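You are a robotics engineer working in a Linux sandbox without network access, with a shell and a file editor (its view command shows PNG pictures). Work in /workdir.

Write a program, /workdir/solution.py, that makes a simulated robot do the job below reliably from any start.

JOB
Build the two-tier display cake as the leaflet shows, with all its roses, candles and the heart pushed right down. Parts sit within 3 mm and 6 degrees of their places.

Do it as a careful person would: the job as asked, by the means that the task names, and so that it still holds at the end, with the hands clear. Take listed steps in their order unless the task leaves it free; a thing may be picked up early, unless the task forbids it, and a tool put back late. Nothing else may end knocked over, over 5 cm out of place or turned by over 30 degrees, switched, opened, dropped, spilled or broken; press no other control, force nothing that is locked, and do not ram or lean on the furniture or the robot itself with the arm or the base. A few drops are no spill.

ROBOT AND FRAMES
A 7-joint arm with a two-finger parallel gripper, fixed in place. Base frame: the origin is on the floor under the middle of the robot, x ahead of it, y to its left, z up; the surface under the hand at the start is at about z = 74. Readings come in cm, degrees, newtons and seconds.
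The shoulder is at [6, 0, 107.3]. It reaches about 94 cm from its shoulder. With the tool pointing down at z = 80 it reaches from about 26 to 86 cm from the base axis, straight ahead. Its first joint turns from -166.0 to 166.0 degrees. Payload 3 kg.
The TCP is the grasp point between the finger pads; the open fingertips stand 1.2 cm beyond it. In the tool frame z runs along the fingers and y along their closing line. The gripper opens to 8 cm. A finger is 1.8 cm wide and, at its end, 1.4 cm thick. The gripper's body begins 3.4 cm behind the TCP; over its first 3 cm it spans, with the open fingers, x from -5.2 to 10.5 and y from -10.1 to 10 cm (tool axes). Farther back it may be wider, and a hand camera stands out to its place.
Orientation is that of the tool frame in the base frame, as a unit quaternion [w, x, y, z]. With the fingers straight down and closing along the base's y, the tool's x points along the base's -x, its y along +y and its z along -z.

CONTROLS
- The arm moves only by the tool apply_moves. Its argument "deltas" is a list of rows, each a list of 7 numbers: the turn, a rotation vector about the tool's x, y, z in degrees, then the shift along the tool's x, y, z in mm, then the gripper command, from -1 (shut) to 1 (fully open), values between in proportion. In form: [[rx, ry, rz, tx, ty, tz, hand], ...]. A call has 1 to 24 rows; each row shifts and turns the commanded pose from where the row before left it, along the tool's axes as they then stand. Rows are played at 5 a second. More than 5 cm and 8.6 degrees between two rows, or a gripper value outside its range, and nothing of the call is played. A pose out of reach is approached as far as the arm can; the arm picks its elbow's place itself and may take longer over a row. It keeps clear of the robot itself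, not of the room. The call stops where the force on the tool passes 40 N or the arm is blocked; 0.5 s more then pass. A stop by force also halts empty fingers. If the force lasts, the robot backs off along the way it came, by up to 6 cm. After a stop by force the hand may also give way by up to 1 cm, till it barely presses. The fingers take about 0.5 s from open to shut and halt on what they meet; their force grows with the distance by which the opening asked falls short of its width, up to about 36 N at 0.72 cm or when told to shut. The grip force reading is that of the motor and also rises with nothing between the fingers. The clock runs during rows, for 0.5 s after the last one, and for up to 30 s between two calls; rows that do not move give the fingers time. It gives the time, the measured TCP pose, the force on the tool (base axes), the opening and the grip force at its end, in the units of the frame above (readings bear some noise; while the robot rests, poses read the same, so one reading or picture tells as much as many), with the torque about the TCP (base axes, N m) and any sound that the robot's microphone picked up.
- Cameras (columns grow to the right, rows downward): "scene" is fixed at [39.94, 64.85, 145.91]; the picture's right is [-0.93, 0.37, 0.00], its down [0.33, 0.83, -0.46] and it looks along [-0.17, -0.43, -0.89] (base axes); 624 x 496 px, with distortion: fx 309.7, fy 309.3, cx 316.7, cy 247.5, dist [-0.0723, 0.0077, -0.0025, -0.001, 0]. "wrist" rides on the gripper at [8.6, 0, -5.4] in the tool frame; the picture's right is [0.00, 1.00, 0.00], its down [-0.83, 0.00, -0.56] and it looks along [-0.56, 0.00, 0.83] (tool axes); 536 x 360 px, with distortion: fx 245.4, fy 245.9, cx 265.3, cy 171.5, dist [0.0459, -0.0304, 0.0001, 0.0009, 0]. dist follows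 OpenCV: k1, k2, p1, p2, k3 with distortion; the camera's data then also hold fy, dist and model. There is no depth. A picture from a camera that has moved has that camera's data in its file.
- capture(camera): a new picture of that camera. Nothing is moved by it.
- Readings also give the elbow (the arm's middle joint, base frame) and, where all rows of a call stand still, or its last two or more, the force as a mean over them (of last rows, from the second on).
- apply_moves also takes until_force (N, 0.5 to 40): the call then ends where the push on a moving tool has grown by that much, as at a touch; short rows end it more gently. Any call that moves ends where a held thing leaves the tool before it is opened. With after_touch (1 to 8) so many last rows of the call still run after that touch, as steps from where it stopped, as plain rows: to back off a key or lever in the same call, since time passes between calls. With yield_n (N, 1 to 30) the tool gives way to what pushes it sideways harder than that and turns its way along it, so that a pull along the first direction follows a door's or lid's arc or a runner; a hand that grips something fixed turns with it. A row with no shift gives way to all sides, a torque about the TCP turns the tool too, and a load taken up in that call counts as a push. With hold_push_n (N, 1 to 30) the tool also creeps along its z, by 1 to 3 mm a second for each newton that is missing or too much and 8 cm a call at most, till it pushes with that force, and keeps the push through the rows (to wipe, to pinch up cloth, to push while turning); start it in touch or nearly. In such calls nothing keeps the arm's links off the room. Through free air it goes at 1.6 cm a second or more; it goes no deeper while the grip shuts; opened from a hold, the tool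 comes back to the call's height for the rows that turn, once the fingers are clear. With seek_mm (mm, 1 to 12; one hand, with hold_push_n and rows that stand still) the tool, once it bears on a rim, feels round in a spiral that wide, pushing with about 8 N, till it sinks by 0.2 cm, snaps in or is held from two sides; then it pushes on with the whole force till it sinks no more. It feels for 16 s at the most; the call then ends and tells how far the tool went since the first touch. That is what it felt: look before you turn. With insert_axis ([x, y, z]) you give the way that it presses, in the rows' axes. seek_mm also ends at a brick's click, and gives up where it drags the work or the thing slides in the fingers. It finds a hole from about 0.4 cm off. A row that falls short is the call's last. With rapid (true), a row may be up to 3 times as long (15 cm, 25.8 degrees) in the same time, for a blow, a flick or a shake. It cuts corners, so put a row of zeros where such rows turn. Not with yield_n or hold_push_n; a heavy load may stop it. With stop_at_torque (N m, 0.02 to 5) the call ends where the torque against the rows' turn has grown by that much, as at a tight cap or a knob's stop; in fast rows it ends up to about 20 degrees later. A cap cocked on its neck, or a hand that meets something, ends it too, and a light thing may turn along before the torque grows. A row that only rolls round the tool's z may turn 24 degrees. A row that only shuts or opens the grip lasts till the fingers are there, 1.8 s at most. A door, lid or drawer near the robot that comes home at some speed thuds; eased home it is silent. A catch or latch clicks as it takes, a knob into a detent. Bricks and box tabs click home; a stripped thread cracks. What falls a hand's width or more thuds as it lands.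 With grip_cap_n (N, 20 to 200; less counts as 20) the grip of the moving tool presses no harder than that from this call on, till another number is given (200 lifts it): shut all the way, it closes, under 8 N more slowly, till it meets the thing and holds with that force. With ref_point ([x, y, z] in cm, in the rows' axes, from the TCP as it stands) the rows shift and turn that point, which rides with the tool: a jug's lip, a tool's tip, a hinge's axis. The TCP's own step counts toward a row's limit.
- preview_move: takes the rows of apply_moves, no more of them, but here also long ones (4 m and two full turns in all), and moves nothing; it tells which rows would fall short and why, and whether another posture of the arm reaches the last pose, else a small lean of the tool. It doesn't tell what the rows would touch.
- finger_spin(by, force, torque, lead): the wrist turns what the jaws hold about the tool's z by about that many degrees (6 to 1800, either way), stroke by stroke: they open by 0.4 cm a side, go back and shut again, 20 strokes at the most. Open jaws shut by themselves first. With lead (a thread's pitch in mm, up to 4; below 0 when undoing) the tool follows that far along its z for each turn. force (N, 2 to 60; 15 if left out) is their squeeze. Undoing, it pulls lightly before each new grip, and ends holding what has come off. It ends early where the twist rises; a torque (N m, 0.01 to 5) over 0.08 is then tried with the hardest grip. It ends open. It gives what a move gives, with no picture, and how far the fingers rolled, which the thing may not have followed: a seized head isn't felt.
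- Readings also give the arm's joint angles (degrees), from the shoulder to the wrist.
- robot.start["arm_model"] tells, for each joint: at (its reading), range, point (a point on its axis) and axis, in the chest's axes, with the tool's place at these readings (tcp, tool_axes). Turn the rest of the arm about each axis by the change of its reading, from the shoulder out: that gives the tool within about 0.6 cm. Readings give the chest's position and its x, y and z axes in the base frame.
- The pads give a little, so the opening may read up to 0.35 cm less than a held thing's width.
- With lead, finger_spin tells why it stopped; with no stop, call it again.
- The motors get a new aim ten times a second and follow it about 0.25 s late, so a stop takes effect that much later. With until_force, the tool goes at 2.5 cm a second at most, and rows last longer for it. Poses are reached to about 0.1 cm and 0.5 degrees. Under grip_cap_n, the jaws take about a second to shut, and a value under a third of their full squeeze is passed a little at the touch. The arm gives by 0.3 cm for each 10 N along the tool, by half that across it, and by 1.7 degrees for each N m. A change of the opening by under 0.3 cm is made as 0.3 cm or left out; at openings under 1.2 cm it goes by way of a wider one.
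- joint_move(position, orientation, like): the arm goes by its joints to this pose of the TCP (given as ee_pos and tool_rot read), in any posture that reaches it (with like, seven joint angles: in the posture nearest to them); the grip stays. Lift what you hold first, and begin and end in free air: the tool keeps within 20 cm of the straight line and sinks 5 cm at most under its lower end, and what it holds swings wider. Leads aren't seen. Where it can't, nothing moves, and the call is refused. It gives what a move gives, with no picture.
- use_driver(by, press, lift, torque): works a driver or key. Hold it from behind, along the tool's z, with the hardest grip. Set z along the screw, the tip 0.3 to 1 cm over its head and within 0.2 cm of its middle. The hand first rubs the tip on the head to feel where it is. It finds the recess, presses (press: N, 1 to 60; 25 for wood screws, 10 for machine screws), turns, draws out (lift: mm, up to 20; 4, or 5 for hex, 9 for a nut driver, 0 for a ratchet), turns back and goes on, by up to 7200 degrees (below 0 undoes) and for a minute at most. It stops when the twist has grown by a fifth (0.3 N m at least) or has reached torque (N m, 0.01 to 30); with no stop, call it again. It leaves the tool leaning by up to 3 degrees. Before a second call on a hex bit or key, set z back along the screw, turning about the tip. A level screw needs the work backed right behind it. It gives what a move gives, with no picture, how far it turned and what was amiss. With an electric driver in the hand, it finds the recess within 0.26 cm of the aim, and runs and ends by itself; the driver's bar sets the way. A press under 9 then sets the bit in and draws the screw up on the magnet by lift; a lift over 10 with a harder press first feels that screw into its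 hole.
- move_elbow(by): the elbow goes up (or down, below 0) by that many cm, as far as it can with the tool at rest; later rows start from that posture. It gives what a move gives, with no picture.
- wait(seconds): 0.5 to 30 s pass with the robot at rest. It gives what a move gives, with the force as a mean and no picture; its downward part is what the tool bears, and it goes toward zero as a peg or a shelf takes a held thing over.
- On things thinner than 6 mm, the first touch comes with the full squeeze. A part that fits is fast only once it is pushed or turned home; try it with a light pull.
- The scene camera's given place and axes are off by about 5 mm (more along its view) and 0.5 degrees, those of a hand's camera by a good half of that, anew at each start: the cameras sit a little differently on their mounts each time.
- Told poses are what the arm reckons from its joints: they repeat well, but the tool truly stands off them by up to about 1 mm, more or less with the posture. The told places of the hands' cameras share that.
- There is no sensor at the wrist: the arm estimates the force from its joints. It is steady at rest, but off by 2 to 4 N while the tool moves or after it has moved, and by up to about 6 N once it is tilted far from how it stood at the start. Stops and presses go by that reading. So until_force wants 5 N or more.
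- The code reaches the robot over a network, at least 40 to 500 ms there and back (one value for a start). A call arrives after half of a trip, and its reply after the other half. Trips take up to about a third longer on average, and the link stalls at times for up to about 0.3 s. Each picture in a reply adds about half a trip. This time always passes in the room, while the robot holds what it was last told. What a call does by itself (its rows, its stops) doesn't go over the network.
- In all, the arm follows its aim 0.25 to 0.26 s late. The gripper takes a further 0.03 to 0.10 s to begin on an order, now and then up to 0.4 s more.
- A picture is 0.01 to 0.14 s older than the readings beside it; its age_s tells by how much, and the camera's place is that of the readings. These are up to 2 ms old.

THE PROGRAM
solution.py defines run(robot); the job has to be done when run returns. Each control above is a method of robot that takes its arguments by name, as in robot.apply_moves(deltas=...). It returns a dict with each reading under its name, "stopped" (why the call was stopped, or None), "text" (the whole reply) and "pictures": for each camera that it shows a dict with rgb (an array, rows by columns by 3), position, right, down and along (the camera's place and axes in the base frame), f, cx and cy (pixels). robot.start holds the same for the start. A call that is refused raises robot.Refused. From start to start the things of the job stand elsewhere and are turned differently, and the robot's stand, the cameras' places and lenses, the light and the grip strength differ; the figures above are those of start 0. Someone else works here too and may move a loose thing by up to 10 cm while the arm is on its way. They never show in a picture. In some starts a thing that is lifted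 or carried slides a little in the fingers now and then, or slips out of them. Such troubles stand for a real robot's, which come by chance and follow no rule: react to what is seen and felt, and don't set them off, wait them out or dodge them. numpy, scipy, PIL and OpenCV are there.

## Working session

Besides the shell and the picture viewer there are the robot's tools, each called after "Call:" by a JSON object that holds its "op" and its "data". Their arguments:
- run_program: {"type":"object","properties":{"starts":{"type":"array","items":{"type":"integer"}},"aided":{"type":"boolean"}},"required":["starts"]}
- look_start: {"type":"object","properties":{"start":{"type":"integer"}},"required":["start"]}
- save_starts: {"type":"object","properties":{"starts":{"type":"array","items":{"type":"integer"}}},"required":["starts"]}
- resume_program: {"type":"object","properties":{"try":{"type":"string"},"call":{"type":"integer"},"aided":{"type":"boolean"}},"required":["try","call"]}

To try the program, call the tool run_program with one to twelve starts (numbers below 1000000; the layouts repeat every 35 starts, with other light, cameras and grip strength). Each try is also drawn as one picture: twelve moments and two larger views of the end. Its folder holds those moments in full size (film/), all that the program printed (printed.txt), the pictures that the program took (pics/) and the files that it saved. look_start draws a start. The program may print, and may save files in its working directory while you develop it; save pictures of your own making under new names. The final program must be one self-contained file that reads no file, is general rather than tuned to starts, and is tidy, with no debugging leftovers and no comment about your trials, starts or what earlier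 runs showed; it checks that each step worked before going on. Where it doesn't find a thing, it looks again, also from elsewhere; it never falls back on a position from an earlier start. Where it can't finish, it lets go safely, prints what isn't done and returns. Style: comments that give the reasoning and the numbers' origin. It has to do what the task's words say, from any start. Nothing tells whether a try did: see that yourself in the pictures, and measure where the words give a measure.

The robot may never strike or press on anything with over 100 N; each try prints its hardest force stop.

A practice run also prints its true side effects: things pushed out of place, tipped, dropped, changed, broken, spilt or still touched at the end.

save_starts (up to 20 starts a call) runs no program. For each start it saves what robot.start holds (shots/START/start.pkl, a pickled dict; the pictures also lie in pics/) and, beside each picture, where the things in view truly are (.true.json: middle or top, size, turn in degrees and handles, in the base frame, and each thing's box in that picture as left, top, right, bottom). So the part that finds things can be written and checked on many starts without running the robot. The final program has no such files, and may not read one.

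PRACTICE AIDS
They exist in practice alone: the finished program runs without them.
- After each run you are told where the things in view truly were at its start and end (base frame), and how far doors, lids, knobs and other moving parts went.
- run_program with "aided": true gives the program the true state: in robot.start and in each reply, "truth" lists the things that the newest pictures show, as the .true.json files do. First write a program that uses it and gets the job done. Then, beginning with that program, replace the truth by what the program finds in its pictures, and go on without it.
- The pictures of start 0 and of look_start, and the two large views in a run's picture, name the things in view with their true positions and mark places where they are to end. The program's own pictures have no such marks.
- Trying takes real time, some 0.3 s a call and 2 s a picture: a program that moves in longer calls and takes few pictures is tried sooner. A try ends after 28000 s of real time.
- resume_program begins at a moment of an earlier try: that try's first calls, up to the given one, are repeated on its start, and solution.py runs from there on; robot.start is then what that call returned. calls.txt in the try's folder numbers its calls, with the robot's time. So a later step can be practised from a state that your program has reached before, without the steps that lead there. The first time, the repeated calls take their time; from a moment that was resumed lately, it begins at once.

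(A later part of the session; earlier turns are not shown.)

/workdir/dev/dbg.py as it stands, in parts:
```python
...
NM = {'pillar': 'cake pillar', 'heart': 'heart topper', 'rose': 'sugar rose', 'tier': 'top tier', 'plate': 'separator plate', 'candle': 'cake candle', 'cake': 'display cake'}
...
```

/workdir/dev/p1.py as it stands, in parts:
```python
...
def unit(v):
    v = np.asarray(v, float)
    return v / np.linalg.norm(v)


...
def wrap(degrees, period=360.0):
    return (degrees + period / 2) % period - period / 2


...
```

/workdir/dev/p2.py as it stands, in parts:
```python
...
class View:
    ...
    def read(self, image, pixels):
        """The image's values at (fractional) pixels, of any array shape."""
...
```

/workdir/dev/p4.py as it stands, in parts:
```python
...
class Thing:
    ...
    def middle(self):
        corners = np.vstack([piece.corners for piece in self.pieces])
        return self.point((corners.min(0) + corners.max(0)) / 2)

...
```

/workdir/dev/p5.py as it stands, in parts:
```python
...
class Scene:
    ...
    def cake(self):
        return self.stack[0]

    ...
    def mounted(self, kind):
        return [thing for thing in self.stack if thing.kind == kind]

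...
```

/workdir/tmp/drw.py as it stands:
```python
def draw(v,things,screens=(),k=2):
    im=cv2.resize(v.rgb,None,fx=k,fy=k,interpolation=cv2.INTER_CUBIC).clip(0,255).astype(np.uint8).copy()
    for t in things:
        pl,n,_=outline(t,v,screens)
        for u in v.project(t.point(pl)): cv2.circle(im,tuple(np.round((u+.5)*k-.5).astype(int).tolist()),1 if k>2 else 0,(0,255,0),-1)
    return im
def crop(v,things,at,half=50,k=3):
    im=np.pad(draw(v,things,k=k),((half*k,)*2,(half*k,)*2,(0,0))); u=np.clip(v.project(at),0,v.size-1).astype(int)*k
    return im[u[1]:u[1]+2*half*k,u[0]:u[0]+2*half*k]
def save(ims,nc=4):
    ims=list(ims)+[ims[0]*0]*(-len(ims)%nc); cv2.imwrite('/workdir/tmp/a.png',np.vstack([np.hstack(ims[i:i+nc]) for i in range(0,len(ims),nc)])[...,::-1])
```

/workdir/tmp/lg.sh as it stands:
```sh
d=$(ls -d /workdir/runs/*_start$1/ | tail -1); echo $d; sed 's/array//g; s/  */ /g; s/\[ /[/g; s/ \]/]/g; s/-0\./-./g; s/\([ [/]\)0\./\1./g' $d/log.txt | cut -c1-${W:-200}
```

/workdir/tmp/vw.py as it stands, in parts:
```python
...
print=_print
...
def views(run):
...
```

Call:
{"op": "run_program", "data": {"starts": [14,9,2,8,11], "aided": true}}

```text
start 14: the program ran to its end; ended at 1107 s after 505 calls; force stops 0; side effects: none; picture: runs/034_start14/film.png
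truly, at the start (base frame, cm): cake pillar middle [38.4, 58.8, 75.1], turned 73.0 degrees; sugar rose middle [55.0, 17.2, 76.7], turned -10.0 degrees; cake pillar middle [18.2, 44.2, 75.1], turned 51.0 degrees; sugar rose middle [60.1, 16.4, 76.7], turned -10.0 degrees; cake pillar middle [17.2, 54.2, 75.1], turned -143.0 degrees; sugar rose middle [65.2, 15.5, 76.7], turned -10.0 degrees; cake pillar middle [30.6, 39.0, 75.1], turned -34.0 degrees; sugar rose middle [55.8, 22.4, 76.7], turned -10.0 degrees; separator plate middle [36.8, 79.6, 77.6], turned -56.0 degrees; top tier middle [47.0, 66.5, 76.7], turned -45.0 degrees; heart topper middle [78.9, 30.3, 74.6], turned 2.0 degrees; cake candle middle [61.0, 21.5, 78.9], turned -10.0 degrees; cake candle middle [66.1, 20.6, 78.9], turned -10.0 degrees; cake candle middle [56.7, 27.5, 78.9], turned -10.0 degrees; cake candle middle [61.9, 26.6, 78.9], turned -10.0 degrees; pillar block middle [26.9, 57.3, 75.5], turned -45.0 degrees
truly, at the end (base frame, cm): cake pillar middle [44.4, 46.4, 83.9], turned 113.0 degrees; sugar rose middle [56.0, 51.9, 81.9], turned -75.0 degrees; sugar rose middle [45.0, 51.9, 81.9], turned -165.0 degrees; cake pillar middle [50.6, 40.2, 83.9], turned -176.0 degrees; sugar rose middle [45.0, 40.9, 81.9], turned -176.0 degrees; cake pillar middle [50.6, 52.6, 83.9], turned 50.0 degrees; sugar rose middle [56.1, 40.8, 81.9], turned -176.0 degrees; separator plate middle [50.7, 46.3, 87.8], turned -45.0 degrees; top tier middle [50.9, 46.3, 90.3], turned 133.0 degrees; heart topper middle [50.8, 46.3, 95.5], turned 133.0 degrees; cake candle middle [51.0, 49.7, 95.0], turned -57.0 degrees; cake candle middle [54.3, 46.2, 95.0], turned -126.0 degrees; cake candle middle [47.5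, 46.4, 95.0], turned -147.0 degrees; cake candle middle [50.8, 42.9, 95.0], turned -79.0 degrees; display cake middle [50.5, 46.4, 78.1], turned -45.0 degrees; pillar block middle [26.9, 57.3, 75.5], turned -45.0 degrees
The cake is built.
VERDICT ro4 0.11 t0 | pi3 0.11 t0 | pl1 0.22 t0 y0 | ti1 0.42 t0 y-2 | he1 0.32 t0 y-2 | ca4 0.51 t0

start 9: the program ran to its end; ended at 1045 s after 599 calls; force stops 0; side effects: none; picture: runs/034_start9/film.png
truly, at the start (base frame, cm): cake pillar middle [39.8, 23.7, 75.1], turned -170.0 degrees; sugar rose middle [48.2, -24.4, 76.7], turned -98.0 degrees; cake pillar middle [31.7, 4.9, 75.1], turned -113.0 degrees; sugar rose middle [47.5, -29.6, 76.7], turned -98.0 degrees; cake pillar middle [41.7, 9.2, 75.1], turned 125.0 degrees; sugar rose middle [46.8, -34.7, 76.7], turned -98.0 degrees; cake pillar middle [78.1, 25.9, 75.1], turned 174.0 degrees; sugar rose middle [53.4, -25.1, 76.7], turned -98.0 degrees; separator plate middle [63.0, 29.7, 77.6], turned -80.0 degrees; top tier middle [69.7, 14.4, 76.7], turned -91.0 degrees; heart topper middle [71.2, -22.2, 74.6], turned 166.0 degrees; cake candle middle [52.7, -30.3, 78.9], turned -98.0 degrees; cake candle middle [52.0, -35.4, 78.9], turned -98.0 degrees; cake candle middle [58.5, -25.8, 78.9], turned -98.0 degrees; cake candle middle [57.8, -31.0, 78.9], turned -98.0 degrees; pillar block middle [49.6, 21.5, 75.5], turned -90.0 degrees
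truly, at the end (base frame, cm): cake pillar middle [63.0, -7.4, 83.9], turned -138.0 degrees; sugar rose middle [58.6, 4.8, 81.9], turned -177.0 degrees; cake pillar middle [54.2, -7.3, 83.9], turned 163.0 degrees; sugar rose middle [50.8, -2.9, 81.9], turned -87.0 degrees; cake pillar middle [54.2, 1.4, 83.9], turned 4.0 degrees; sugar rose middle [58.6, -10.8, 81.9], turned 122.0 degrees; separator plate middle [58.7, -3.0, 87.8], turned 180.0 degrees; top tier middle [58.7, -3.0, 90.3], turned -180.0 degrees; heart topper middle [58.7, -3.0, 95.5], turned -90.0 degrees; cake candle middle [61.1, -0.6, 95.0], turned -27.0 degrees; cake candle middle [61.1, -5.5, 95.0], turned 23.0 degrees; cake candle middle [56.3, -0.7, 95.0], turned -107.0 degrees; cake candle middle [56.3, -5.5, 95.0], turned 132.0 degrees; display cake middle [58.6, -3.0, 78.1], turned -90.0 degrees; pillar block middle [49.6, 21.5, 75.5], turned -90.0 degrees; decoration block middle [52.7, -30.3, 75.5], turned -98.0 degrees
The cake is built. | 1x the fingers missed the pillar. | 1x there is no free way to [ 63. -34.  93.] | 1x no candle is to be seen.
VERDICT ro3 0.10 t0 | pi3 0.09 t0 | pl1 0.10 t0 y0 | ti1 0.11 t0 y0 | he1 0.10 t0 y0 | ca4 0.15 t0

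start 2: the program ran to its end; ended at 934 s after 491 calls; force stops 0; side effects: none; picture: runs/034_start2/film.png
truly, at the start (base frame, cm): cake pillar middle [53.3, 34.3, 75.1], turned -118.0 degrees; sugar rose middle [65.3, -25.7, 76.7], turned -101.0 degrees; cake pillar middle [35.3, 21.2, 75.1], turned -86.0 degrees; sugar rose middle [64.3, -30.8, 76.7], turned -101.0 degrees; cake pillar middle [35.2, 0.6, 75.1], turned -142.0 degrees; sugar rose middle [63.2, -35.9, 76.7], turned -101.0 degrees; cake pillar middle [44.7, 24.7, 75.1], turned -41.0 degrees; sugar rose middle [70.4, -26.8, 76.7], turned -101.0 degrees; separator plate middle [70.0, 25.0, 77.6], turned -46.0 degrees; top tier middle [75.3, 8.8, 76.7], turned -90.0 degrees; heart topper middle [46.5, -22.2, 74.6], turned -106.0 degrees; cake candle middle [69.4, -31.9, 78.9], turned -101.0 degrees; cake candle middle [68.3, -36.9, 78.9], turned -101.0 degrees; cake candle middle [75.5, -27.8, 78.9], turned -101.0 degrees; cake candle middle [74.5, -32.9, 78.9], turned -101.0 degrees; display cake middle [63.6, -8.0, 78.1], turned -90.0 degrees
truly, at the end (base frame, cm): cake pillar middle [68.1, -12.3, 83.9], turned -141.0 degrees; sugar rose middle [63.7, -15.8, 81.9], turned 90.0 degrees; cake pillar middle [59.3, -12.4, 83.9], turned -177.0 degrees; sugar rose middle [55.9, -8.0, 81.9], turned -171.0 degrees; cake pillar middle [59.2, -3.6, 83.9], turned 52.0 degrees; sugar rose middle [63.6, -0.2, 81.9], turned -140.0 degrees; separator plate middle [63.7, -8.0, 87.8], turned -180.0 degrees; top tier middle [63.8, -7.9, 90.3], turned 180.0 degrees; heart topper middle [63.8, -7.9, 95.5], turned -90.0 degrees; cake candle middle [66.2, -5.4, 95.0], turned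 -62.0 degrees; cake candle middle [61.4, -5.4, 95.0], turned -132.0 degrees; cake candle middle [66.2, -10.2, 95.0], turned -113.0 degrees; cake candle middle [61.4, -10.3, 95.0], turned 148.0 degrees; display cake middle [63.6, -7.9, 78.1], turned -89.0 degrees; pillar block middle [54.6, 16.5, 75.5], turned -90.0 degrees; decoration block middle [69.3, -31.8, 75.5], turned -101.0 degrees
The cake is built. | 1x there is no free way to [ 71. -30.  95.] | 1x no candle is to be seen.
VERDICT ro3 0.17 t0 | pi3 0.09 t0 | pl1 0.14 t0 y-1 | ti1 0.21 t0 y-1 | he1 0.20 t0 y-1 | ca4 0.28 t0

start 8: the program ran to its end; ended at 1108 s after 532 calls; force stops 0; side effects: none; picture: runs/034_start8/film.png
truly, at the start (base frame, cm): cake pillar middle [37.3, 57.9, 75.1], turned 44.0 degrees; sugar rose middle [68.1, 33.7, 76.7], turned -52.0 degrees; cake pillar middle [37.8, 32.8, 75.1], turned -16.0 degrees; sugar rose middle [71.2, 29.6, 76.7], turned -52.0 degrees; cake pillar middle [12.2, 61.0, 75.1], turned 163.0 degrees; sugar rose middle [74.4, 25.4, 76.7], turned -52.0 degrees; cake pillar middle [19.2, 53.6, 75.1], turned 12.0 degrees; sugar rose middle [72.2, 36.9, 76.7], turned -52.0 degrees; separator plate middle [31.4, 75.4, 77.6], turned -33.0 degrees; top tier middle [47.0, 66.5, 76.7], turned -45.0 degrees; heart topper middle [49.6, 23.2, 74.6], turned -100.0 degrees; cake candle middle [75.4, 32.7, 78.9], turned -52.0 degrees; cake candle middle [78.5, 28.6, 78.9], turned -52.0 degrees; cake candle middle [76.3, 40.0, 78.9], turned -52.0 degrees; cake candle middle [79.5, 35.9, 78.9], turned -52.0 degrees; pillar block middle [26.9, 57.3, 75.5], turned -45.0 degrees
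truly, at the end (base frame, cm): cake pillar middle [44.5, 46.4, 83.9], turned 58.0 degrees; sugar rose middle [56.2, 51.9, 81.9], turned -68.0 degrees; sugar rose middle [56.2, 40.9, 81.9], turned -178.0 degrees; cake pillar middle [50.6, 40.2, 83.9], turned 43.0 degrees; sugar rose middle [45.1, 52.0, 81.9], turned -117.0 degrees; cake pillar middle [50.7, 52.6, 83.9], turned 33.0 degrees; sugar rose middle [45.1, 40.9, 81.9], turned 173.0 degrees; separator plate middle [50.6, 46.5, 87.8], turned 135.0 degrees; top tier middle [50.8, 46.5, 90.3], turned 134.0 degrees; heart topper middle [50.8, 46.5, 95.5], turned 134.0 degrees; cake candle middle [54.2, 46.4, 95.0], turned -159.0 degrees; cake candle middle [50.9, 49.9, 95.0], turned -99.0 degrees; cake candle middle [50.7, 43.1, 95.0], turned 12.0 degrees; cake candle middle [47.4, 46.6, 95.0], turned -39.0 degrees; display cake middle [50.6, 46.4, 78.1], turned -45.0 degrees; pillar block middle [26.9, 57.3, 75.5], turned -45.0 degrees
The cake is built. | 1x the pillar is not where it was.
VERDICT ro4 0.08 t0 | pi3 0.11 t0 | pl1 0.10 t0 y0 | ti1 0.23 t0 y-1 | he1 0.22 t0 y-1 | ca4 0.32 t0

start 11: the program ran to its end; ended at 1038 s after 577 calls; force stops 0; side effects: none; picture: runs/034_start11/film.png
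truly, at the start (base frame, cm): cake pillar middle [45.4, 25.0, 75.1], turned 93.0 degrees; sugar rose middle [65.2, -12.3, 76.7], turned -102.0 degrees; cake pillar middle [46.1, 40.0, 75.1], turned 64.0 degrees; sugar rose middle [64.1, -17.4, 76.7], turned -102.0 degrees; cake pillar middle [40.6, 1.3, 75.1], turned 127.0 degrees; sugar rose middle [63.1, -22.5, 76.7], turned -102.0 degrees; cake pillar middle [44.3, 12.9, 75.1], turned -98.0 degrees; sugar rose middle [70.3, -13.3, 76.7], turned -102.0 degrees; separator plate middle [68.8, 42.9, 77.6], turned -48.0 degrees; top tier middle [72.5, 24.8, 76.7], turned -101.0 degrees; heart topper middle [38.5, -5.3, 74.6], turned -89.0 degrees; cake candle middle [69.2, -18.4, 78.9], turned -102.0 degrees; cake candle middle [68.1, -23.5, 78.9], turned -102.0 degrees; cake candle middle [75.3, -14.4, 78.9], turned -102.0 degrees; cake candle middle [74.3, -19.5, 78.9], turned -102.0 degrees; pillar block middle [54.6, 31.5, 75.5], turned -90.0 degrees
truly, at the end (base frame, cm): cake pillar middle [59.3, 2.7, 83.9], turned 149.0 degrees; cake pillar middle [59.3, 11.4, 83.9], turned 70.0 degrees; sugar rose middle [63.6, 14.9, 81.9], turned -151.0 degrees; sugar rose middle [55.8, 7.1, 81.9], turned -42.0 degrees; separator plate middle [63.8, 7.0, 87.8], turned 180.0 degrees; top tier middle [63.8, 6.9, 90.3], turned 177.0 degrees; heart topper middle [63.8, 6.9, 95.5], turned 88.0 degrees; cake candle middle [66.3, 9.1, 95.0], turned -53.0 degrees; cake candle middle [61.6, 9.4, 95.0], turned -114.0 degrees; cake candle middle [66.1, 4.3, 95.0], turned -55.0 degrees; cake candle middle [61.3, 4.6, 95.0], turned 123.0 degrees; display cake middle [63.6, 7.0, 78.1], turned -90.0 degrees; pillar block middle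 [54.6, 31.5, 75.5], turned -90.0 degrees; decoration block middle [69.2, -18.4, 75.5], turned -102.0 degrees
The cake is built. | 1x the candle does not go in.
VERDICT ro2 0.10 t0 | pi2 0.13 t0 | pl1 0.20 t0 y0 | ti1 0.23 t0 y-3 | he1 0.22 t0 y-2 | ca4 0.42 t0
```

```bash
cd /workdir && cat > tmp/acc.py <<'E'
exec(open('/workdir/tmp/vw.py').read().split("if __name__")[0])
def tr(v,k):
    t=[u for u in v.r['truth'] if u['name']==NM[k]]; return t and (np.array(t[0]['centre'][:2]),t[0]['yaw'])
for run in sys.argv[1:]:
    V=views(run); C=None
    for k in ('plate','tier'):
        i=max(i for i,v in enumerate(V) if v.held and v.held[0].kind==k)
        for v in V[:i+1]: C=tr(v,'cake') or C
        v,w=V[i],V[i+1]; cm=v.sc.cake.p[:2]-C[0]; seat=w.sc.mounted(k)[0]; h=w.r['p']; 
        hm=v.held[0].middle[:2]-tr(v,k)[0]; fin=tr(w,k); C2=tr(w,'cake') or C
        print(run[-7:],k,'cake model',cm,'held model',hm,'y%.1f'%wrap(v.held[0].yaw-tr(v,k)[1],90),'| final-cake',fin[0]-C2[0],'y%.1f'%wrap(fin[1]-C2[1],90),'cake moved',C2[0]-C[0],'tool y',v.r['R'][:2,1], 'out',unit(v.r['p']-v.held[0].middle)[:2])
E
OMP_NUM_THREADS=1 python3 tmp/acc.py 034_start14 034_start9 034_start2 034_start8 034_start11 | sed 's/0\./\./g'; for s in 14 11; do bash tmp/lg.sh $s | sed -n '/fetch plate/,/fetch heart/p' | grep -E "in hand|seated|stack|lowered" | cut -c1-170; done
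```

```text
start14 plate cake model [ .12 -.09] held model [.01 .  ] y-.1 | final-cake [ .1 -.1] y.0 cake moved [. .] tool y [-.64 -.64] out [-.7  -.71]
start14 tier cake model [ .2  -.14] held model [.07 .25] y.5 | final-cake [ .2 -.1] y.0 cake moved [. .] tool y [.63 .71] out [.53 .49]
_start9 plate cake model [-.01  .1 ] held model [-.    .16] y-.4 | final-cake [.1 . ] y.0 cake moved [. .] tool y [-.91  .01] out [ 1. -.]
_start9 tier cake model [.05 .1 ] held model [.08 .1 ] y-.2 | final-cake [.  .1] y.0 cake moved [. .] tool y [-.62  .69] out [ .53 -.53]
_start2 plate cake model [ .02 -.04] held model [-.   -.12] y.8 | final-cake [ .1 -.1] y-1.0 cake moved [. .] tool y [-.91 -.01] out [1.   .02]
_start2 tier cake model [ .1  -.08] held model [.07 .09] y.7 | final-cake [.2 . ] y-1.0 cake moved [. .] tool y [.62 .72] out [.52 .51]
_start8 plate cake model [.03 .03] held model [.01 .03] y.4 | final-cake [.  .1] y.0 cake moved [. .] tool y [-.63  .64] out [ .73 -.68]
_start8 tier cake model [-.05  .1 ] held model [-.06  .09] y-.7 | final-cake [.  .1] y.0 cake moved [. .] tool y [.64 .71] out [.5  .48]
start11 plate cake model [-.01  .03] held model [-.08  .01] y.6 | final-cake [.1 . ] y.0 cake moved [. .] tool y [-.9  . ] out [ 1.   -.01]
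start11 tier cake model [.04 .04] held model [-.06  .04] y-.1 | final-cake [ .2 -.1] y.0 cake moved [. .] tool y [-.05  .93] out [.02 .74]
 57/291 stack 4 [.05 -.04] turn -.01 res .06
 59/302 in hand kept 1.00 wide 1.00 px 3.2 tip [.04 -. -.05] ang .7 | was e[.03 -. .12] t0/1 y-.3 fit e[.07 . .06] t1/1 y-.9
 60/306 in hand kept .35 wide .41 px 3.1 tip [.06 .11 .05] ang .9 | was e[. -.16 -.33] t0/3 y-.1 fit e[.05 -.05 -.29] t1/3 y-.2
 60/311 lowered [. .] True first .02 high .02 [-.8 -1.5 -.3] w 2.48
 61/314 seated .87/.33/157 [.07 -.08 -.03] askew .7 | seat e[.02 .01 .03] t0/0 y-.2
 63/322 stack 1 [.08 -.05] turn .00 res .00
 65/335 in hand .81/94 [.09 -. .01] ang 2.4 w 4.76 | was e[-.06 -.08 .08] t0/2 y0.5 fit e[.03 -.08 .08] t2/2 y-.1
 66/341 in hand .91/97 [-.03 -.23 .01] ang 4.0 w 4.62 | was e[.07 .25 .03] t0/4 y0.5 fit e[.03 .01 .03] t4/4 y0.3
 66/346 lowered [. -.] True first .05 high .05 [-2. 1.5 3.2] w 4.62
 67/349 seated .85/.17/127 [-.02 .03 .09] askew .5 | seat e[. -.04 .08] t0/0 y-.2
 51/254 stack 4 [-.01 -.02] turn -.07 res .06
 53/266 in hand kept .76 wide .89 px 5.1 SLIP tip [.02 .1 -.05] ang .8 | was e[-.07 .08 -.01] t1/0 y0.4 fit e[-.06 .19 -.06] t2/0 y0.8
 54/270 in hand kept .83 wide .90 px 2.6 tip [-.08 .04 .03] ang .1 | was e[-.01 .1 -.03] t0/1 y0.6 fit e[-.1 .14 .] t0/1 y0.5
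 54/273 lowered [-. .] True first .16 high .16 [-.5 1.1 3.3] w 2.49
 55/276 seated .98/.63/151 [.02 .05 .04] askew 1.2 | seat e[-.11 .03 .03] t0/0 y-.1
 57/280 stack 1 [.05 .01] turn .00 res .00
 59/291 in hand .83/101 [.04 . .02] ang .5 w 4.84 | was e[-.12 -.03 -.01] t0/0 y0.6 fit e[-.08 -.03 .01] t0/0 y0.2
 60/295 in hand .83/99 [.05 .01 .01] ang 1.7 w 4.81 | was e[-.06 .04 .07] t0/1 y-.1 fit e[-.01 .05 .08] t1/1 y0.5
 60/300 lowered [. .] True first .06 high .06 [-2.5 1.8 3.1] w 4.81
 61/303 seated .81/.37/122 [.05 -.11 .05] askew .5 | seat e[-.16 .14 .08] t0/0 y-.1
```

```bash
cd /workdir; wc -l dev/*.py; ls runs | tail -5; cat dev/build.sh; cat dev/p7*.py
```

```text
    54 dev/base0.py
    58 dev/dbg.py
    14 dev/dl.py
    45 dev/kin0.py
    15 dev/lay.py
   289 dev/p1.py
   260 dev/p2.py
   131 dev/p3.py
   358 dev/p4.py
   228 dev/p5.py
   400 dev/p6.py
   560 dev/p7.py
     6 dev/t0.py
     8 dev/t1.py
    18 dev/t2.py
    29 dev/t3.py
    26 dev/x1.py
    44 dev/x2.py
    52 dev/x3.py
    36 dev/x4.py
    58 dev/x5.py
    50 dev/x6.py
    32 dev/x7.py
    50 dev/x_collect.py
    61 dev/x_common.py
     1 dev/x_m.py
     4 dev/x_t.py
  2887 total
034_start11
034_start14
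034_start2
034_start8
034_start9
cd /workdir/dev
if [ "$1" = final ]; then cat p1.py p2.py p3.py p4.py p5.py p6.py p7.py | grep -v '#DBG' > ../solution.py
else cat p1.py p2.py p3.py p4.py p5.py p6.py p7.py dbg.py $1 > ../solution.py; fi
python3 -m py_compile ../solution.py && wc -l ../solution.py


# --------------------------------------------------------------------------------------
# Ways to hold the parts
# --------------------------------------------------------------------------------------

PAD = np.array([0.0, 0.0, 0.35])  # the middle of the finger pads, in the tool's frame

# opening: of the fingers before and after; widths: what the opening reads with the part held;
# squeeze: newtons; depth: from the mouth of its hole (or the top of pegs or ring) to its seat;
# spin: the turn after which it fits again.
Handling = namedtuple("Handling", "opening widths squeeze depth spin")
HANDLING = {"rose": Handling(3.6, (1.5, 2.8), 25, 2.4, 10),
            "pillar": Handling(3.2, (0.4, 2.3), 200, 2.45, 10),
            "plate": Handling(3.8, (0.12, 2.8), 200, 0.9, 90),
            "tier": Handling(5.56, (4.4, 5.45), 20, 0.8, 90),
            "heart": Handling(2.4, (0.22, 0.75), 200, 2.4, 180),
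            "candle": Handling(2.3, (0.8, 1.35), 25, 2.45, 10)}
# For the spiked parts: how far from the tip the pads sit, and the angles between the fingers
# and the spike, the handiest first. Parts that lie are taken aslant and stood up by the wrist.
SPIKED = {"rose": [(3.5, 0)] + [(3.85, lean) for lean in (14, 28, 42, 56)],
          "pillar": [(5.0, 50), (5.0, 42), (5.1, 57), (5.35, 64), (5.35, 72), (5.0, 34)],
          "heart": [(4.7, 55), (4.6, 47), (4.8, 63), (4.9, 72)],
          "candle": [(6.85, lean) for lean in (0, 12, 24, 36, 48, 60)]}
# Where else they can be held, just to move them: the distance from the tip and the thickness.
WAISTS = {"rose": [(3.4, 2.6)],
          "pillar": [(4.95, 1.7), (2.75, 2.2), (7.2, 2.2), (1.3, 1.0), (8.45, 0.8)],
          "heart": [(4.7, 0.5), (8.5, 3.5), (1.2, 0.5)],
          "candle": [(5.5, 1.1), (7.7, 1.1), (3.0, 1.5)]}


def pose_for(goal, held):
    """Where the tool must be for a thing, given in the tool's frame, to be at `goal`."""
    R = goal.R @ held.R.T
    return goal.p - R @ held.p, R


def spiked_grips(part, height, lean, side):
    """Tool poses round a spiked part, with the fingers closing about level across it."""
    grips, axis = [], part.axis
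    surface = max(TABLE, part.corners[:, 2].min() - 0.05)
    fingers = finger_points(HANDLING[part.kind].opening)
    for around in range(0, 360, 9):
        out = frame(axis, UP if abs(axis[2]) < 0.95 else None) @ heading(around)
        y, z = side * np.cross(axis, out), turn(np.cross(axis, out), lean) @ -axis
        if abs(y[2]) > 0.33 or z[2] > -0.45:
            continue
        R = np.column_stack([np.cross(y, z), y, z])
        p = part.point(UP * height) - R @ PAD
        # Over the table the hand rises until its fingertips are free; the pads reach 0.85 down.
        way = unit(UP - y * y[2])
        lift = max(0, surface + 0.14 - (fingers @ R[2] + p[2]).min()) / way[2]
        if lift < 0.85:
            grips.append((lift + 8 * abs(y[2]), p + way * lift, R))
    return grips


def level_grips(point, across, opening, floor, reach, cost):
    """Tool poses that close along `across` at a point, leaning either way over the table.

    The fingertips reach `reach` cm past the point, but stay above the height `floor`.
    """
    grips = []
    for side in (1, -1):
        for lean in range(-24, 61, 6):
            R = frame(-UP, side * np.cross(across, UP)) @ turn([0, 1, 0], lean)
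            p = point - R[:, 2] * (1.2 - reach)
            lift = max(0, floor + 0.14 - (finger_points(opening) @ R[2] + p[2]).min())
            grips.append((cost + abs(lean) / 40 + lift, p + UP * lift, R))
    return grips


def odd_grips(part):
    """Grips, as (opening, poses), that serve only to move a spiked part somewhere else."""
    height, opening = SPIKED[part.kind][0][0], HANDLING[part.kind].opening
    yield opening, [(cost + abs(lean - 90) / 60, p, R) for lean in range(30, 160, 12)
                    for side in (1, -1) for cost, p, R in spiked_grips(part, height, lean, side)]
    if abs(part.axis[2]) > 0.6:
        return
    floor = max(TABLE, part.corners[:, 2].min() - 0.05)
    along = unit(level(part.axis))
    across = np.cross(UP, along)
    if part.kind == "pillar":
        # Lengthwise, by the collars' outer faces, the fingertips just short of spike and peg.
        yield 6.2, level_grips(part.point(UP * 4.96), along, 6.2, floor, -0.62, 2)
    if part.kind == "heart":
        # Slantwise across the blade, from one straight edge to the other lobe.
        for side in (1, -1):
            middle = part.point(UP * 8.2) + 0.4 * side * across
            yield 4.4, level_grips(middle, unit(along + side * across), 4.4, floor, 0.85, 2)
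    # Off its middle or askew: the part swings into line as the fingers close.
    for skew in (0, 10, -10, 20, -20, 30, -30, 45, -45, 60, -60):
        for rank, (height, thickness) in enumerate(WAISTS[part.kind]):
            askew = np.radians(abs(skew))
            opening = (thickness + 1.0 + 1.8 * np.sin(askew)) / np.cos(askew)
            if opening < 7:
                yield opening, level_grips(part.point(UP * height), turn(UP, skew) @ across, opening,
                                           floor, 0.55, abs(skew) / 12 + 0.4 * rank)


def slanted(out, axis, side, slope, lean):
    """Tool axes that close along a radius, `slope` degrees downhill outward, leaning sideways."""
    y = side * turn(np.cross(axis, out), slope) @ out
    z = turn(y, lean) @ frame(y, -axis)[:, 0]
    return np.column_stack([np.cross(y, z), y, z])


def rim_grips(plate):
    """The plate is clamped, between two holes, from inside its ring to its outer edge.

    The line from the ring's top (radius 5.17, 1.2 high) to the edge's foot slopes by 25 degrees.
    """
    return [(abs(lean) / 28, plate.point(UP * 0.6) + 6.33 * out - 0.7 * R[:, 2], R)
            for out in AXES @ plate.R.T for side in (1, -1) for lean in (0, 14, -14, 28, -28)
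            for R in [slanted(out, plate.axis, side, 25, lean)]]


def ring_grips(plate):
    """Flat on the table, it can only be pinched by the thin wall of its ring, best squarely."""
    return [(2 + abs(lean) / 4 + slope / 8,
             plate.point(UP * (PLATE_FLOOR + 0.1 - (finger_points(2) @ R.T @ plate.axis).min()))
             + 5.33 * out, R)
            for out in AXES @ plate.R.T for side in (1, -1) for lean in (0, 14, -14, 28, -28)
            for slope in (0, 6) for R in [slanted(out, plate.axis, side, slope, lean)]]


def tier_grips(tier):
    """The tier, 10 cm across, is too wide for the hand: it is pinched from hole to side.

    The corner of one fingertip sits in the mouth of the centre hole; the other finger closes
    on the side wall, 21 degrees down from there. It holds where it meets the wall in line
    with the holes' pattern or halfway between.
    """
    grips = []
    for around in range(0, 360, 45):
        for side in (1, -1):
            out = tier.R @ heading(around + 3 * side)
            for lean in (44, 38, 51):
                R = slanted(out, tier.axis, side, 21, lean)
                corner = [-0.85, -side * HANDLING["tier"].opening / 2, 1.15]
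                grips.append((abs(lean - 44) / 7, tier.point(UP * TIER_HEIGHT) - R @ corner, R))
    return grips


def centred(held):
    """A spiked part as the closing fingers leave it: its axis midway between the pads."""
    if abs(held.axis[1]) > 0.95:
        return held
    pivot = held.p - held.axis * held.p[1] / held.axis[1] if abs(held.axis[1]) > 0.15 \
        else held.p + held.axis * ((PAD - held.p) @ held.axis)
    return held.moved(-pivot * [0, 1, 0], swing(held.axis, held.axis * [1, 0, 1]), pivot)


# --------------------------------------------------------------------------------------
# The job
# --------------------------------------------------------------------------------------

# A pick and a placing that cost more than this together lean far or pass very close to
# something: it is safer to lay the part down elsewhere first.
AWKWARD = 9.0


class Job:
    def __init__(self, robot):
        self.arm, self.scene = Arm(robot), Scene()
        self.pilot = Pilot(self.arm, self.scene)
        self.eyes = Eyes(self.arm, self.pilot, self.scene)
        self.troubles = (Setback, robot.Refused)
        self.calibrated = self.surveyed = False
        self.station = None  # where the hand is about to work
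        self.astray = None  # a part that fell or was laid down, as it was last known
        self.failures = 0  # to put the held part in its place

    # ---- where things go ----------------------------------------------------------------

    def seat(self, kind):
        """The place of the next part of a kind. Far holes come first, while they are free."""
        scene, cake = self.scene, self.scene.cake
        if kind == "plate":
            height = CAKE_HEIGHT - HANDLING["pillar"].depth + PILLAR_SHOULDER
            return Thing(kind, cake.point(UP * height), cake.R)
        if kind == "tier":
            return Thing(kind, scene.mounted("plate")[0].point(UP * PLATE_FLOOR), cake.R)
        if kind in ("rose", "pillar"):
            mouths = cake.point((ROSE_HOLES if kind == "rose" else PILLAR_HOLES) + UP * CAKE_HEIGHT)
        else:
            holes = TIER_HOLES[:1] if kind == "heart" else TIER_HOLES[1:]
            mouths = scene.mounted("tier")[0].point(holes + UP * TIER_HEIGHT)
        free = [mouth for mouth in mouths
                if all(np.linalg.norm(level(mouth - part.p)) > 1 for part in scene.mounted(kind))]
        mouth = max(free, key=lambda mouth: (mouth - cake.p) @ cake.R @ [0.3, 1, 0])
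        return Thing(kind, mouth - UP * HANDLING[kind].depth, cake.R)

    def placing(self, held):
        """The best station from which a part, held in this way, is put in its place."""
        kind, scene = held.kind, self.scene
        seat, handling = self.seat(kind), HANDLING[kind]
        poses = [(0, *pose_for(Thing(kind, seat.p, seat.R @ turn(UP, spin)), held))
                 for spin in range(0, 360, handling.spin)]
        work = [scene.cake] + scene.mounted("plate") + scene.mounted("tier")
        return self.pilot.choose(poses, handling.opening, work, handling.depth + 3.5)

    def picking(self, part, grips, opening):
        """The best of some grips on a loose part."""
        work = [part] + [thing for thing in self.scene.things() if thing.kind not in SPIKED
                         and thing is not part and gap(part.corners, thing.solids) < 0.2]
        return self.pilot.choose(grips, opening, work, 5.0)

    def plan(self, part):
        """The best grip by which a part can be both taken and put in place: (cost, station)."""
        opening = HANDLING[part.kind].opening
        if part.kind in SPIKED:
            styles = [(0.3 * rank, spiked_grips(part, height, lean, side), opening)
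                      for rank, (height, lean) in enumerate(SPIKED[part.kind]) for side in (1, -1)]
        elif part.kind == "plate":
            styles = [(0, [grip], opening) for grip in rim_grips(part)] + [(0, ring_grips(part), 2.0)]
        else:
            styles = [(0, [grip], opening) for grip in tier_grips(part)]
        picks = [(prior, self.picking(part, *style)) for prior, *style in styles]
        best = (np.inf, None)
        for cost, pick in sorted(((prior + pick.cost, pick) for prior, pick in picks if pick),
                                 key=lambda option: option[0]):
            place = cost < best[0] and self.placing(part.seen_from(pick.p, pick.R))
            if place and cost + place.cost < best[0]:
                best = (cost + place.cost, pick)
        return best

    def plan_move(self, part):
        """The best of any grips on a part that has to be laid somewhere else first."""
        best = (np.inf, None)
        for opening, grips in odd_grips(part) if part.kind in SPIKED else ():
            pick = self.picking(part, [grip for grip in grips if grip[0] < best[0]], opening)
            if pick and pick.cost < best[0]:
                best = (pick.cost, pick)
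        return best

    # ---- taking -------------------------------------------------------------------------

    def approach(self, station):
        self.station = station
        self.pilot.travel(station.p + UP * station.rise, station.R, station.posture)

    def holding(self):
        return self.arm.width > HANDLING[self.scene.held.kind].widths[0]

    def fetch(self, kind):
        """Takes a part of a kind; one that lies awkwardly is laid down anew instead."""
        if not self.scene.lying_about(kind):
            self.eyes.seek(kind)
        parts = self.scene.lying_about(kind)
        costs = [min(self.plan(part)[0], 50) for part in parts]
        if min(costs) > AWKWARD:
            costs = [min(cost, AWKWARD + self.plan_move(part)[0]) for cost, part in zip(costs, parts)]
        log("fetch", kind, np.array(costs))  #DBG
        part = self.eyes.inspect(parts[int(np.argmin(costs))])
        if kind not in SPIKED:
            self.eyes.locate_stack()
        cost, pick = self.plan(part)
        if cost > AWKWARD:
            other_cost, other = self.plan_move(part)
            if AWKWARD + other_cost < cost:
                log("  re-lay %.1f %.1f" % (cost, other_cost))  #DBG
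                self.pick(part, other, np.inf)
                return self.set_down()
        if not pick:
            raise Setback("the hand can't get at the %s" % kind)
        self.pick(part, pick, HANDLING[kind].widths[1])

    def pick(self, part, station, widest):
        arm, scene, kind = self.arm, self.scene, part.kind
        held = part.seen_from(station.p, station.R)
        log("  pick cost %.1f lean %.0f tilt %.0f camz %.2f" % (station.cost, angle_between(held.axis, -UP), angle_between(station.R[:, 2], -UP), station.R[2, 0]))  #DBG
        arm.set_opening(station.opening)
        self.approach(station)
        # A last look, from the posture of the grasp: someone may have moved the part.
        seen = self.eyes.confirm(part, [self.eyes.look()], by_holes=kind == "tier")
        if np.linalg.norm(seen.middle - part.middle) > 0.8:
            raise Setback("the %s has moved" % kind)
        part = seen
        p, R = pose_for(part, held)
        arm.must(arm.glide(p + UP, R, pace=0.5, until_force=10))
        arm.settle(p + UP, R)
        if kind == "tier":
            # Aimed 0.3 too deep, the fingertip bears on the hole's mouth with about 8 N.
            arm.glide(p - 0.3 * UP, R, pace=0.15)
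            arm.opening = 4.0
            arm.play([[0] * 6] * 6, grip_cap_n=HANDLING[kind].squeeze)
        else:
            if arm.feel(p - arm.p, pace=0.15):
                if arm.p[2] > p[2] + 0.4:
                    raise Setback("the fingers met something above the %s" % kind)
                arm.shift(0.2 * UP, pace=0.2)
            arm.squeeze(HANDLING[kind].squeeze)
        held = part.seen_from(arm.p, arm.R)
        scene.held = centred(held) if kind in SPIKED else held
        log("  grip w %.2f" % arm.width, arm.p - p, arm.force)  #DBG
        if not self.holding() or arm.width > widest:
            scene.held = None
            arm.set_opening(station.opening)
            raise Setback("the fingers missed the %s" % kind)
        scene.loose.remove(part)
        self.station, self.failures = None, 0
        arm.must(arm.shift(0.7 * UP, pace=0.1 if kind == "tier" else 0.25))
        arm.must(arm.shift((station.rise - 0.7) * UP, pace=1.0))
        if not self.holding():
            raise Setback("the %s slipped out" % kind)
        if kind not in SPIKED:
            self.check_grip(self.eyes.look())

    def check_grip(self, view):
        """Sees how the part sits in the fingers: the tier sags, and any part may slide or turn."""
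        arm, scene = self.arm, self.scene
        part = scene.held.moved(arm.p, arm.R)
        grip = dict(axes=arm.R, pivot=arm.p + arm.R @ PAD, spans=WIDE)
        if part.kind == "tier":
            fit = Fit(part, [view], np.array([0.2, 0.1, 0.2, 3, 3, 3]), **grip,
                      marks=hole_marks(part, view))
            moved = fit.support > 0.5
            log("  in hand %.2f/%d" % (fit.support, fit.count), fit.thing.middle - part.middle, "ang %.1f" % angle_of(fit.thing.R @ part.R.T), "w %.2f" % arm.width, "| was", err(part), "fit", err(fit.thing))  #DBG
        else:
            kept = Fit(part, [view], np.array([0.04, 0.04, 0.04, 0.5, 0.5, 0.5]), **dict(grip, spans=(2, 2)))
            slack = np.array([0.35, 0.05, 0.35, 1, 8, 1] if part.kind in SPIKED else [0.2, 0.1, 0.2, 3, 3, 3])
            fit = max((Fit(part.moved(0, turn(arm.R[:, 1], by), grip["pivot"]), [view], slack, **grip)
                       for by in (0, 12, -12, 26, -26)), key=lambda fit: fit.support)
            # One picture tells depth less well than the grasp did: trust it only for a real slip.
            pixels = np.abs(view.project(fit.thing.corners) - view.project(part.corners)).max()
            moved = fit.support > max(0.55, kept.support + 0.1) and pixels > 4
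            log("  in hand kept %.2f wide %.2f px %.1f" % (kept.support, fit.support, pixels), "SLIP" * bool(moved), "tip", arm.R.T @ (fit.thing.p - part.p), "ang %.1f" % angle_between(fit.thing.axis, part.axis), "| was", err(part, arm.R), "fit", err(fit.thing, arm.R))  #DBG
        if moved:
            scene.held = fit.thing.seen_from(arm.p, arm.R)

    # ---- putting ------------------------------------------------------------------------

    def let_go(self, part):
        """Opens the fingers and draws them clear: the heart's blade bars the way up."""
        arm = self.arm
        arm.set_opening(max(HANDLING[part.kind].opening, arm.width + 1.1))
        self.scene.held = None
        if part.kind == "heart" and part.axis[2] > 0.7:
            arm.shift(-3.5 * arm.R[:, 2], pace=0.8)
        else:
            arm.shift(5 * UP, pace=1.0)

    def resting_places(self, kind):
        """Where a part could be laid down, the roomiest and handiest first, as (cost, part)."""
        scene, rest = self.scene, RESTS[kind][0][0]
        solids, places = scene.solids(), []
        if kind == "plate":
            places = [(0, Thing(kind, riser.p + rest.p)) for riser in scene.lying_about("riser")]
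            rest = RESTS[kind][1][0]
        size = np.ptp(rest.corners, axis=0).max()
        for spot in (scene.cake.p + heading(a) * r for a in range(0, 360, 15) for r in (19, 24, 29)):
            outward = level(spot - SHOULDER)
            free = gap(spot[None] + UP, solids, 14) - size / 2
            if free > 2 and 34 < np.linalg.norm(outward) < 70:
                # Best with its spike pointing away from the robot, as the hand then leans.
                for by in range(-120, 121, 30) if kind in SPIKED else [0]:
                    R = turn(UP, azimuth(outward) + by - azimuth(-rest.axis))
                    places.append((1 + abs(by) / 45 + (14 - size / 2 - free) / 3,
                                   rest.moved(spot - level(rest.middle), R, level(rest.middle))))
        return sorted(places, key=lambda place: place[0])

    def laying(self, rest):
        """The best station from which the held part is laid down, about like `rest`."""
        held = self.scene.held
        opening = max(HANDLING[held.kind].opening, self.arm.width + 1.1)
        points = np.vstack([held.corners, finger_points(opening)])
        if held.kind in SPIKED:
            leans = [frame(-UP) @ turn([0, 1, 0], by) for by in range(-60, 61, 4)]
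            axes = [turn(UP, azimuth(rest.axis) - azimuth(lean @ held.axis)) @ lean for lean in leans]
        else:
            axes = [turn(UP, by) @ swing(held.axis, UP) for by in range(0, 360, 15)]
        risers = [riser for riser in self.scene.lying_about("riser")
                  if np.linalg.norm(level(riser.p - rest.p)) < 1]
        poses = []
        for R in axes:
            p = rest.middle - R @ held.middle
            p[2] = max(p[2] * bool(risers), TABLE + 0.1 - (points @ R[2]).min())
            poses.append((angle_between(R @ held.axis, rest.axis) / 4, p, R))
        return self.pilot.choose(poses, opening, risers, 6.0)

    def set_down(self):
        """Lays the held part where it can be taken up again with a grip that puts it in place."""
        arm, held = self.arm, self.scene.held
        best, station = np.inf, None
        for prior, rest in self.resting_places(held.kind)[:120:2]:
            option = prior < best - 3 and self.laying(rest)
            if option:
                cost = prior + option.cost + min(self.plan(rest)[0], 30)
                if cost < best:
                    best, station = cost, option
        if not station:
            raise Setback("there is no room to lay the %s down" % held.kind)
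        self.approach(station)
        arm.must(arm.glide(station.p + 1.5 * UP, station.R, pace=1.0))
        if not arm.feel(-2.5 * UP, pace=0.12):
            raise Setback("the table is not felt")
        arm.shift(0.1 * UP, pace=0.1)
        part = held.moved(arm.p, arm.R)
        log("  set down", self.scene.cake.R.T @ (part.middle - self.scene.cake.p), "tilt %.0f" % angle_between(part.axis, UP), "cost %.1f" % best)  #DBG
        self.astray, self.station = part, None
        self.let_go(part)

    def lower(self, seat, offset):
        """Lowers the held part at its seat until it bears; returns how high it then is."""
        arm, depth = self.arm, HANDLING[seat.kind].depth
        p, R = pose_for(seat, self.scene.held)
        above = p + offset + UP * (depth + 0.7)
        arm.must(arm.glide(above, R, pace=0.8))
        arm.settle(above, R)
        touched = arm.feel(-UP * (depth + 1.7), pace=0.12)
        high = arm.p[2] - p[2]
        if touched and seat.kind in SPIKED and high < depth - 0.35:
            # The spike is in its bore, where it may rub: a firm push takes it right down.
            arm.feel(-UP * (max(high, 0) + 0.8), force=13, pace=0.12)
        log("  lowered", offset[:2], touched, "first %.2f" % high, "high %.2f" % (arm.p[2] - p[2]), arm.force, "w %.2f" % arm.width)  #DBG
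        if not touched or not self.holding():
            raise Setback("the %s finds no seat" % seat.kind)
        return arm.p[2] - p[2]

    def place(self):
        """Puts the held part in its place and checks that it sits there."""
        arm, scene, eyes = self.arm, self.scene, self.eyes
        kind = scene.held.kind
        depth = HANDLING[kind].depth
        if kind in SPIKED:
            eyes.locate_stack()
        for _ in range(2):
            station = self.placing(scene.held)
            if not station or self.failures >= 2:
                return self.set_down()
            self.approach(station)
            if not self.holding():
                raise Setback("the %s slipped out" % kind)
            before = scene.held
            self.check_grip(eyes.look())
            if angle_between(before.axis, scene.held.axis) < 5:
                break
        log("  place cost %.1f" % station.cost)  #DBG
        seat = Thing(kind, self.seat(kind).p, station.R @ before.R)
        # Misses are tried along the camera's line of sight first: it judges that way worst.
        ahead = unit(level(arm.R @ (scene.held.p - CAMERA_PLACE)))
        aside = np.cross(UP, ahead)
        step = 0.3 if kind in SPIKED else 0.18
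        for a, b in ((0, 0), (1, 0), (-1, 0), (0, 1), (0, -1), (2, 0), (-2, 0),
                     (1, 1), (-1, 1), (1, -1), (-1, -1)):
            high = self.lower(seat, step * (a * ahead + b * aside))
            if high < (0.5 if kind in SPIKED else 0.3) * depth:
                break
            arm.shift(0.7 * UP, pace=0.35)
        else:
            raise Setback("the %s does not go in" % kind)
        self.let_go(seat)
        scene.stack.append(seat)
        self.station = None
        self.check_seat(seat)

    def check_seat(self, seat):
        """Looks whether a part that was let go stands in its place, and presses a high one."""
        scene, eyes = self.scene, self.eyes
        slack = np.array([0.1, 0.1, 0.4, 1.5, 1.5, 3] if seat.kind in SPIKED
                         else [0.3, 0.3, 0.3, 2, 2, 5])
        views = [eyes.look()]
        for attempt in range(3):
            fit = eyes.refit(seat, views, slack)
            off, askew = fit.thing.middle - seat.middle, angle_of(fit.thing.R @ seat.R.T)
            log("  seated %.2f/%.2f/%d" % (fit.support, fit.contrast, fit.count), off, "askew %.1f" % askew, "| seat", err(seat))  #DBG
            if fit.support > 0.6 and np.linalg.norm(off) < 0.3 and askew < 4.5:
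                if seat.kind == "tier":
                    scene.replace(seat, Thing("tier", at_height(fit.thing.middle, seat.p[2]),
                                              turn(UP, fit.thing.yaw)))
                return
            if attempt == 1 and fit.support > 0.6 and off[2] > 0.2 and seat.kind in SPIKED:
                self.press(seat, off[2])
                views = []
            # Seen from a slant, a height shows; two such views also tell it from a shift.
            top = at_height(seat.middle, seat.corners[:, 2].max() - 1)
            views.append(eyes.look_at(top, 16, (45, 55, 35), [view.place for view in views]))
        scene.stack.remove(seat)
        self.astray = seat
        raise Setback("the %s does not sit in its place" % seat.kind)

    def press(self, seat, high):
        """Pushes a part right down with the tips of the shut fingers."""
        arm = self.arm
        top = at_height(seat.p, seat.corners[:, 2].max() + high)
        poses = [(lean / 15, top + UP * (0.3 - (FINGER @ R[2]).min()), R)
                 for lean in (0, 15) for around in range(0, 360, 15)
                 for R in [frame(-UP, heading(around)) @ turn([0, 1, 0], lean)]]
        station = self.pilot.choose(poses, 0.0, [seat], 4.0)
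        if station:
            arm.set_opening(0)
            self.approach(station)
            arm.must(arm.glide(station.p + 0.5 * UP, station.R, pace=1.0))
            arm.feel(-UP * (high + 1.8), force=15, pace=0.12)
            arm.shift(4 * UP, pace=1.0)

    # ---- the whole ----------------------------------------------------------------------

    def recover(self, trouble):
        """Backs off after a setback, and looks anew at whatever may have changed."""
        arm, scene = self.arm, self.scene
        print("Trying again: %s." % trouble)
        log("SETBACK", trouble)  #DBG
        if scene.held and not self.holding():
            self.astray, scene.held = scene.held.moved(arm.p, arm.R), None
        elif self.station:
            self.pilot.shunned.append(self.station)
        self.station = None
        self.failures += 1
        if not scene.held:
            arm.set_opening(min(arm.width + 0.5, 8))
        if not self.pilot.in_the_open(arm.p, arm.R):
            arm.shift(4 * UP, pace=0.5, until_force=15)
        self.surveyed = self.surveyed and bool(scene.held or self.astray)

    def build(self):
        scene = self.scene
        for kind in LEAFLET_ORDER:
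            for _ in range(2 * KIT[kind] + 8):
                if len(scene.mounted(kind)) == KIT[kind]:
                    break
                try:
                    if not self.calibrated:
                        self.eyes.get_bearings()
                        self.calibrated = True
                    if self.astray:
                        part, self.astray = self.astray, None
                        self.eyes.find_again(part)
                    if not self.surveyed:
                        self.eyes.survey()
                        self.surveyed = True
                    if not scene.held:
                        self.fetch(kind)
                    if scene.held:
                        self.place()
                except self.troubles as trouble:
                    self.recover(trouble)
            if len(scene.mounted(kind)) < KIT[kind]:
                return

    def finish(self):
        """Lets go of what is still held, takes the hand clear and tells what isn't done."""
        scene = self.scene
        try:
            if scene.held:
                self.set_down()
            self.eyes.overview([(0, -15)])
        except self.troubles as trouble:
            print("The hand could not be put away: %s." % trouble)
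        undone = ["%d of %d %s" % (KIT[kind] - len(scene.mounted(kind)), KIT[kind], kind)
                  for kind in LEAFLET_ORDER if len(scene.mounted(kind)) < KIT[kind]]
        print("Not in place: %s." % ", ".join(undone) if undone else "The cake is built.")


def run(robot):
    job = Job(robot)
    debug(job, robot)  #DBG
    job.build()
    job.finish()
```

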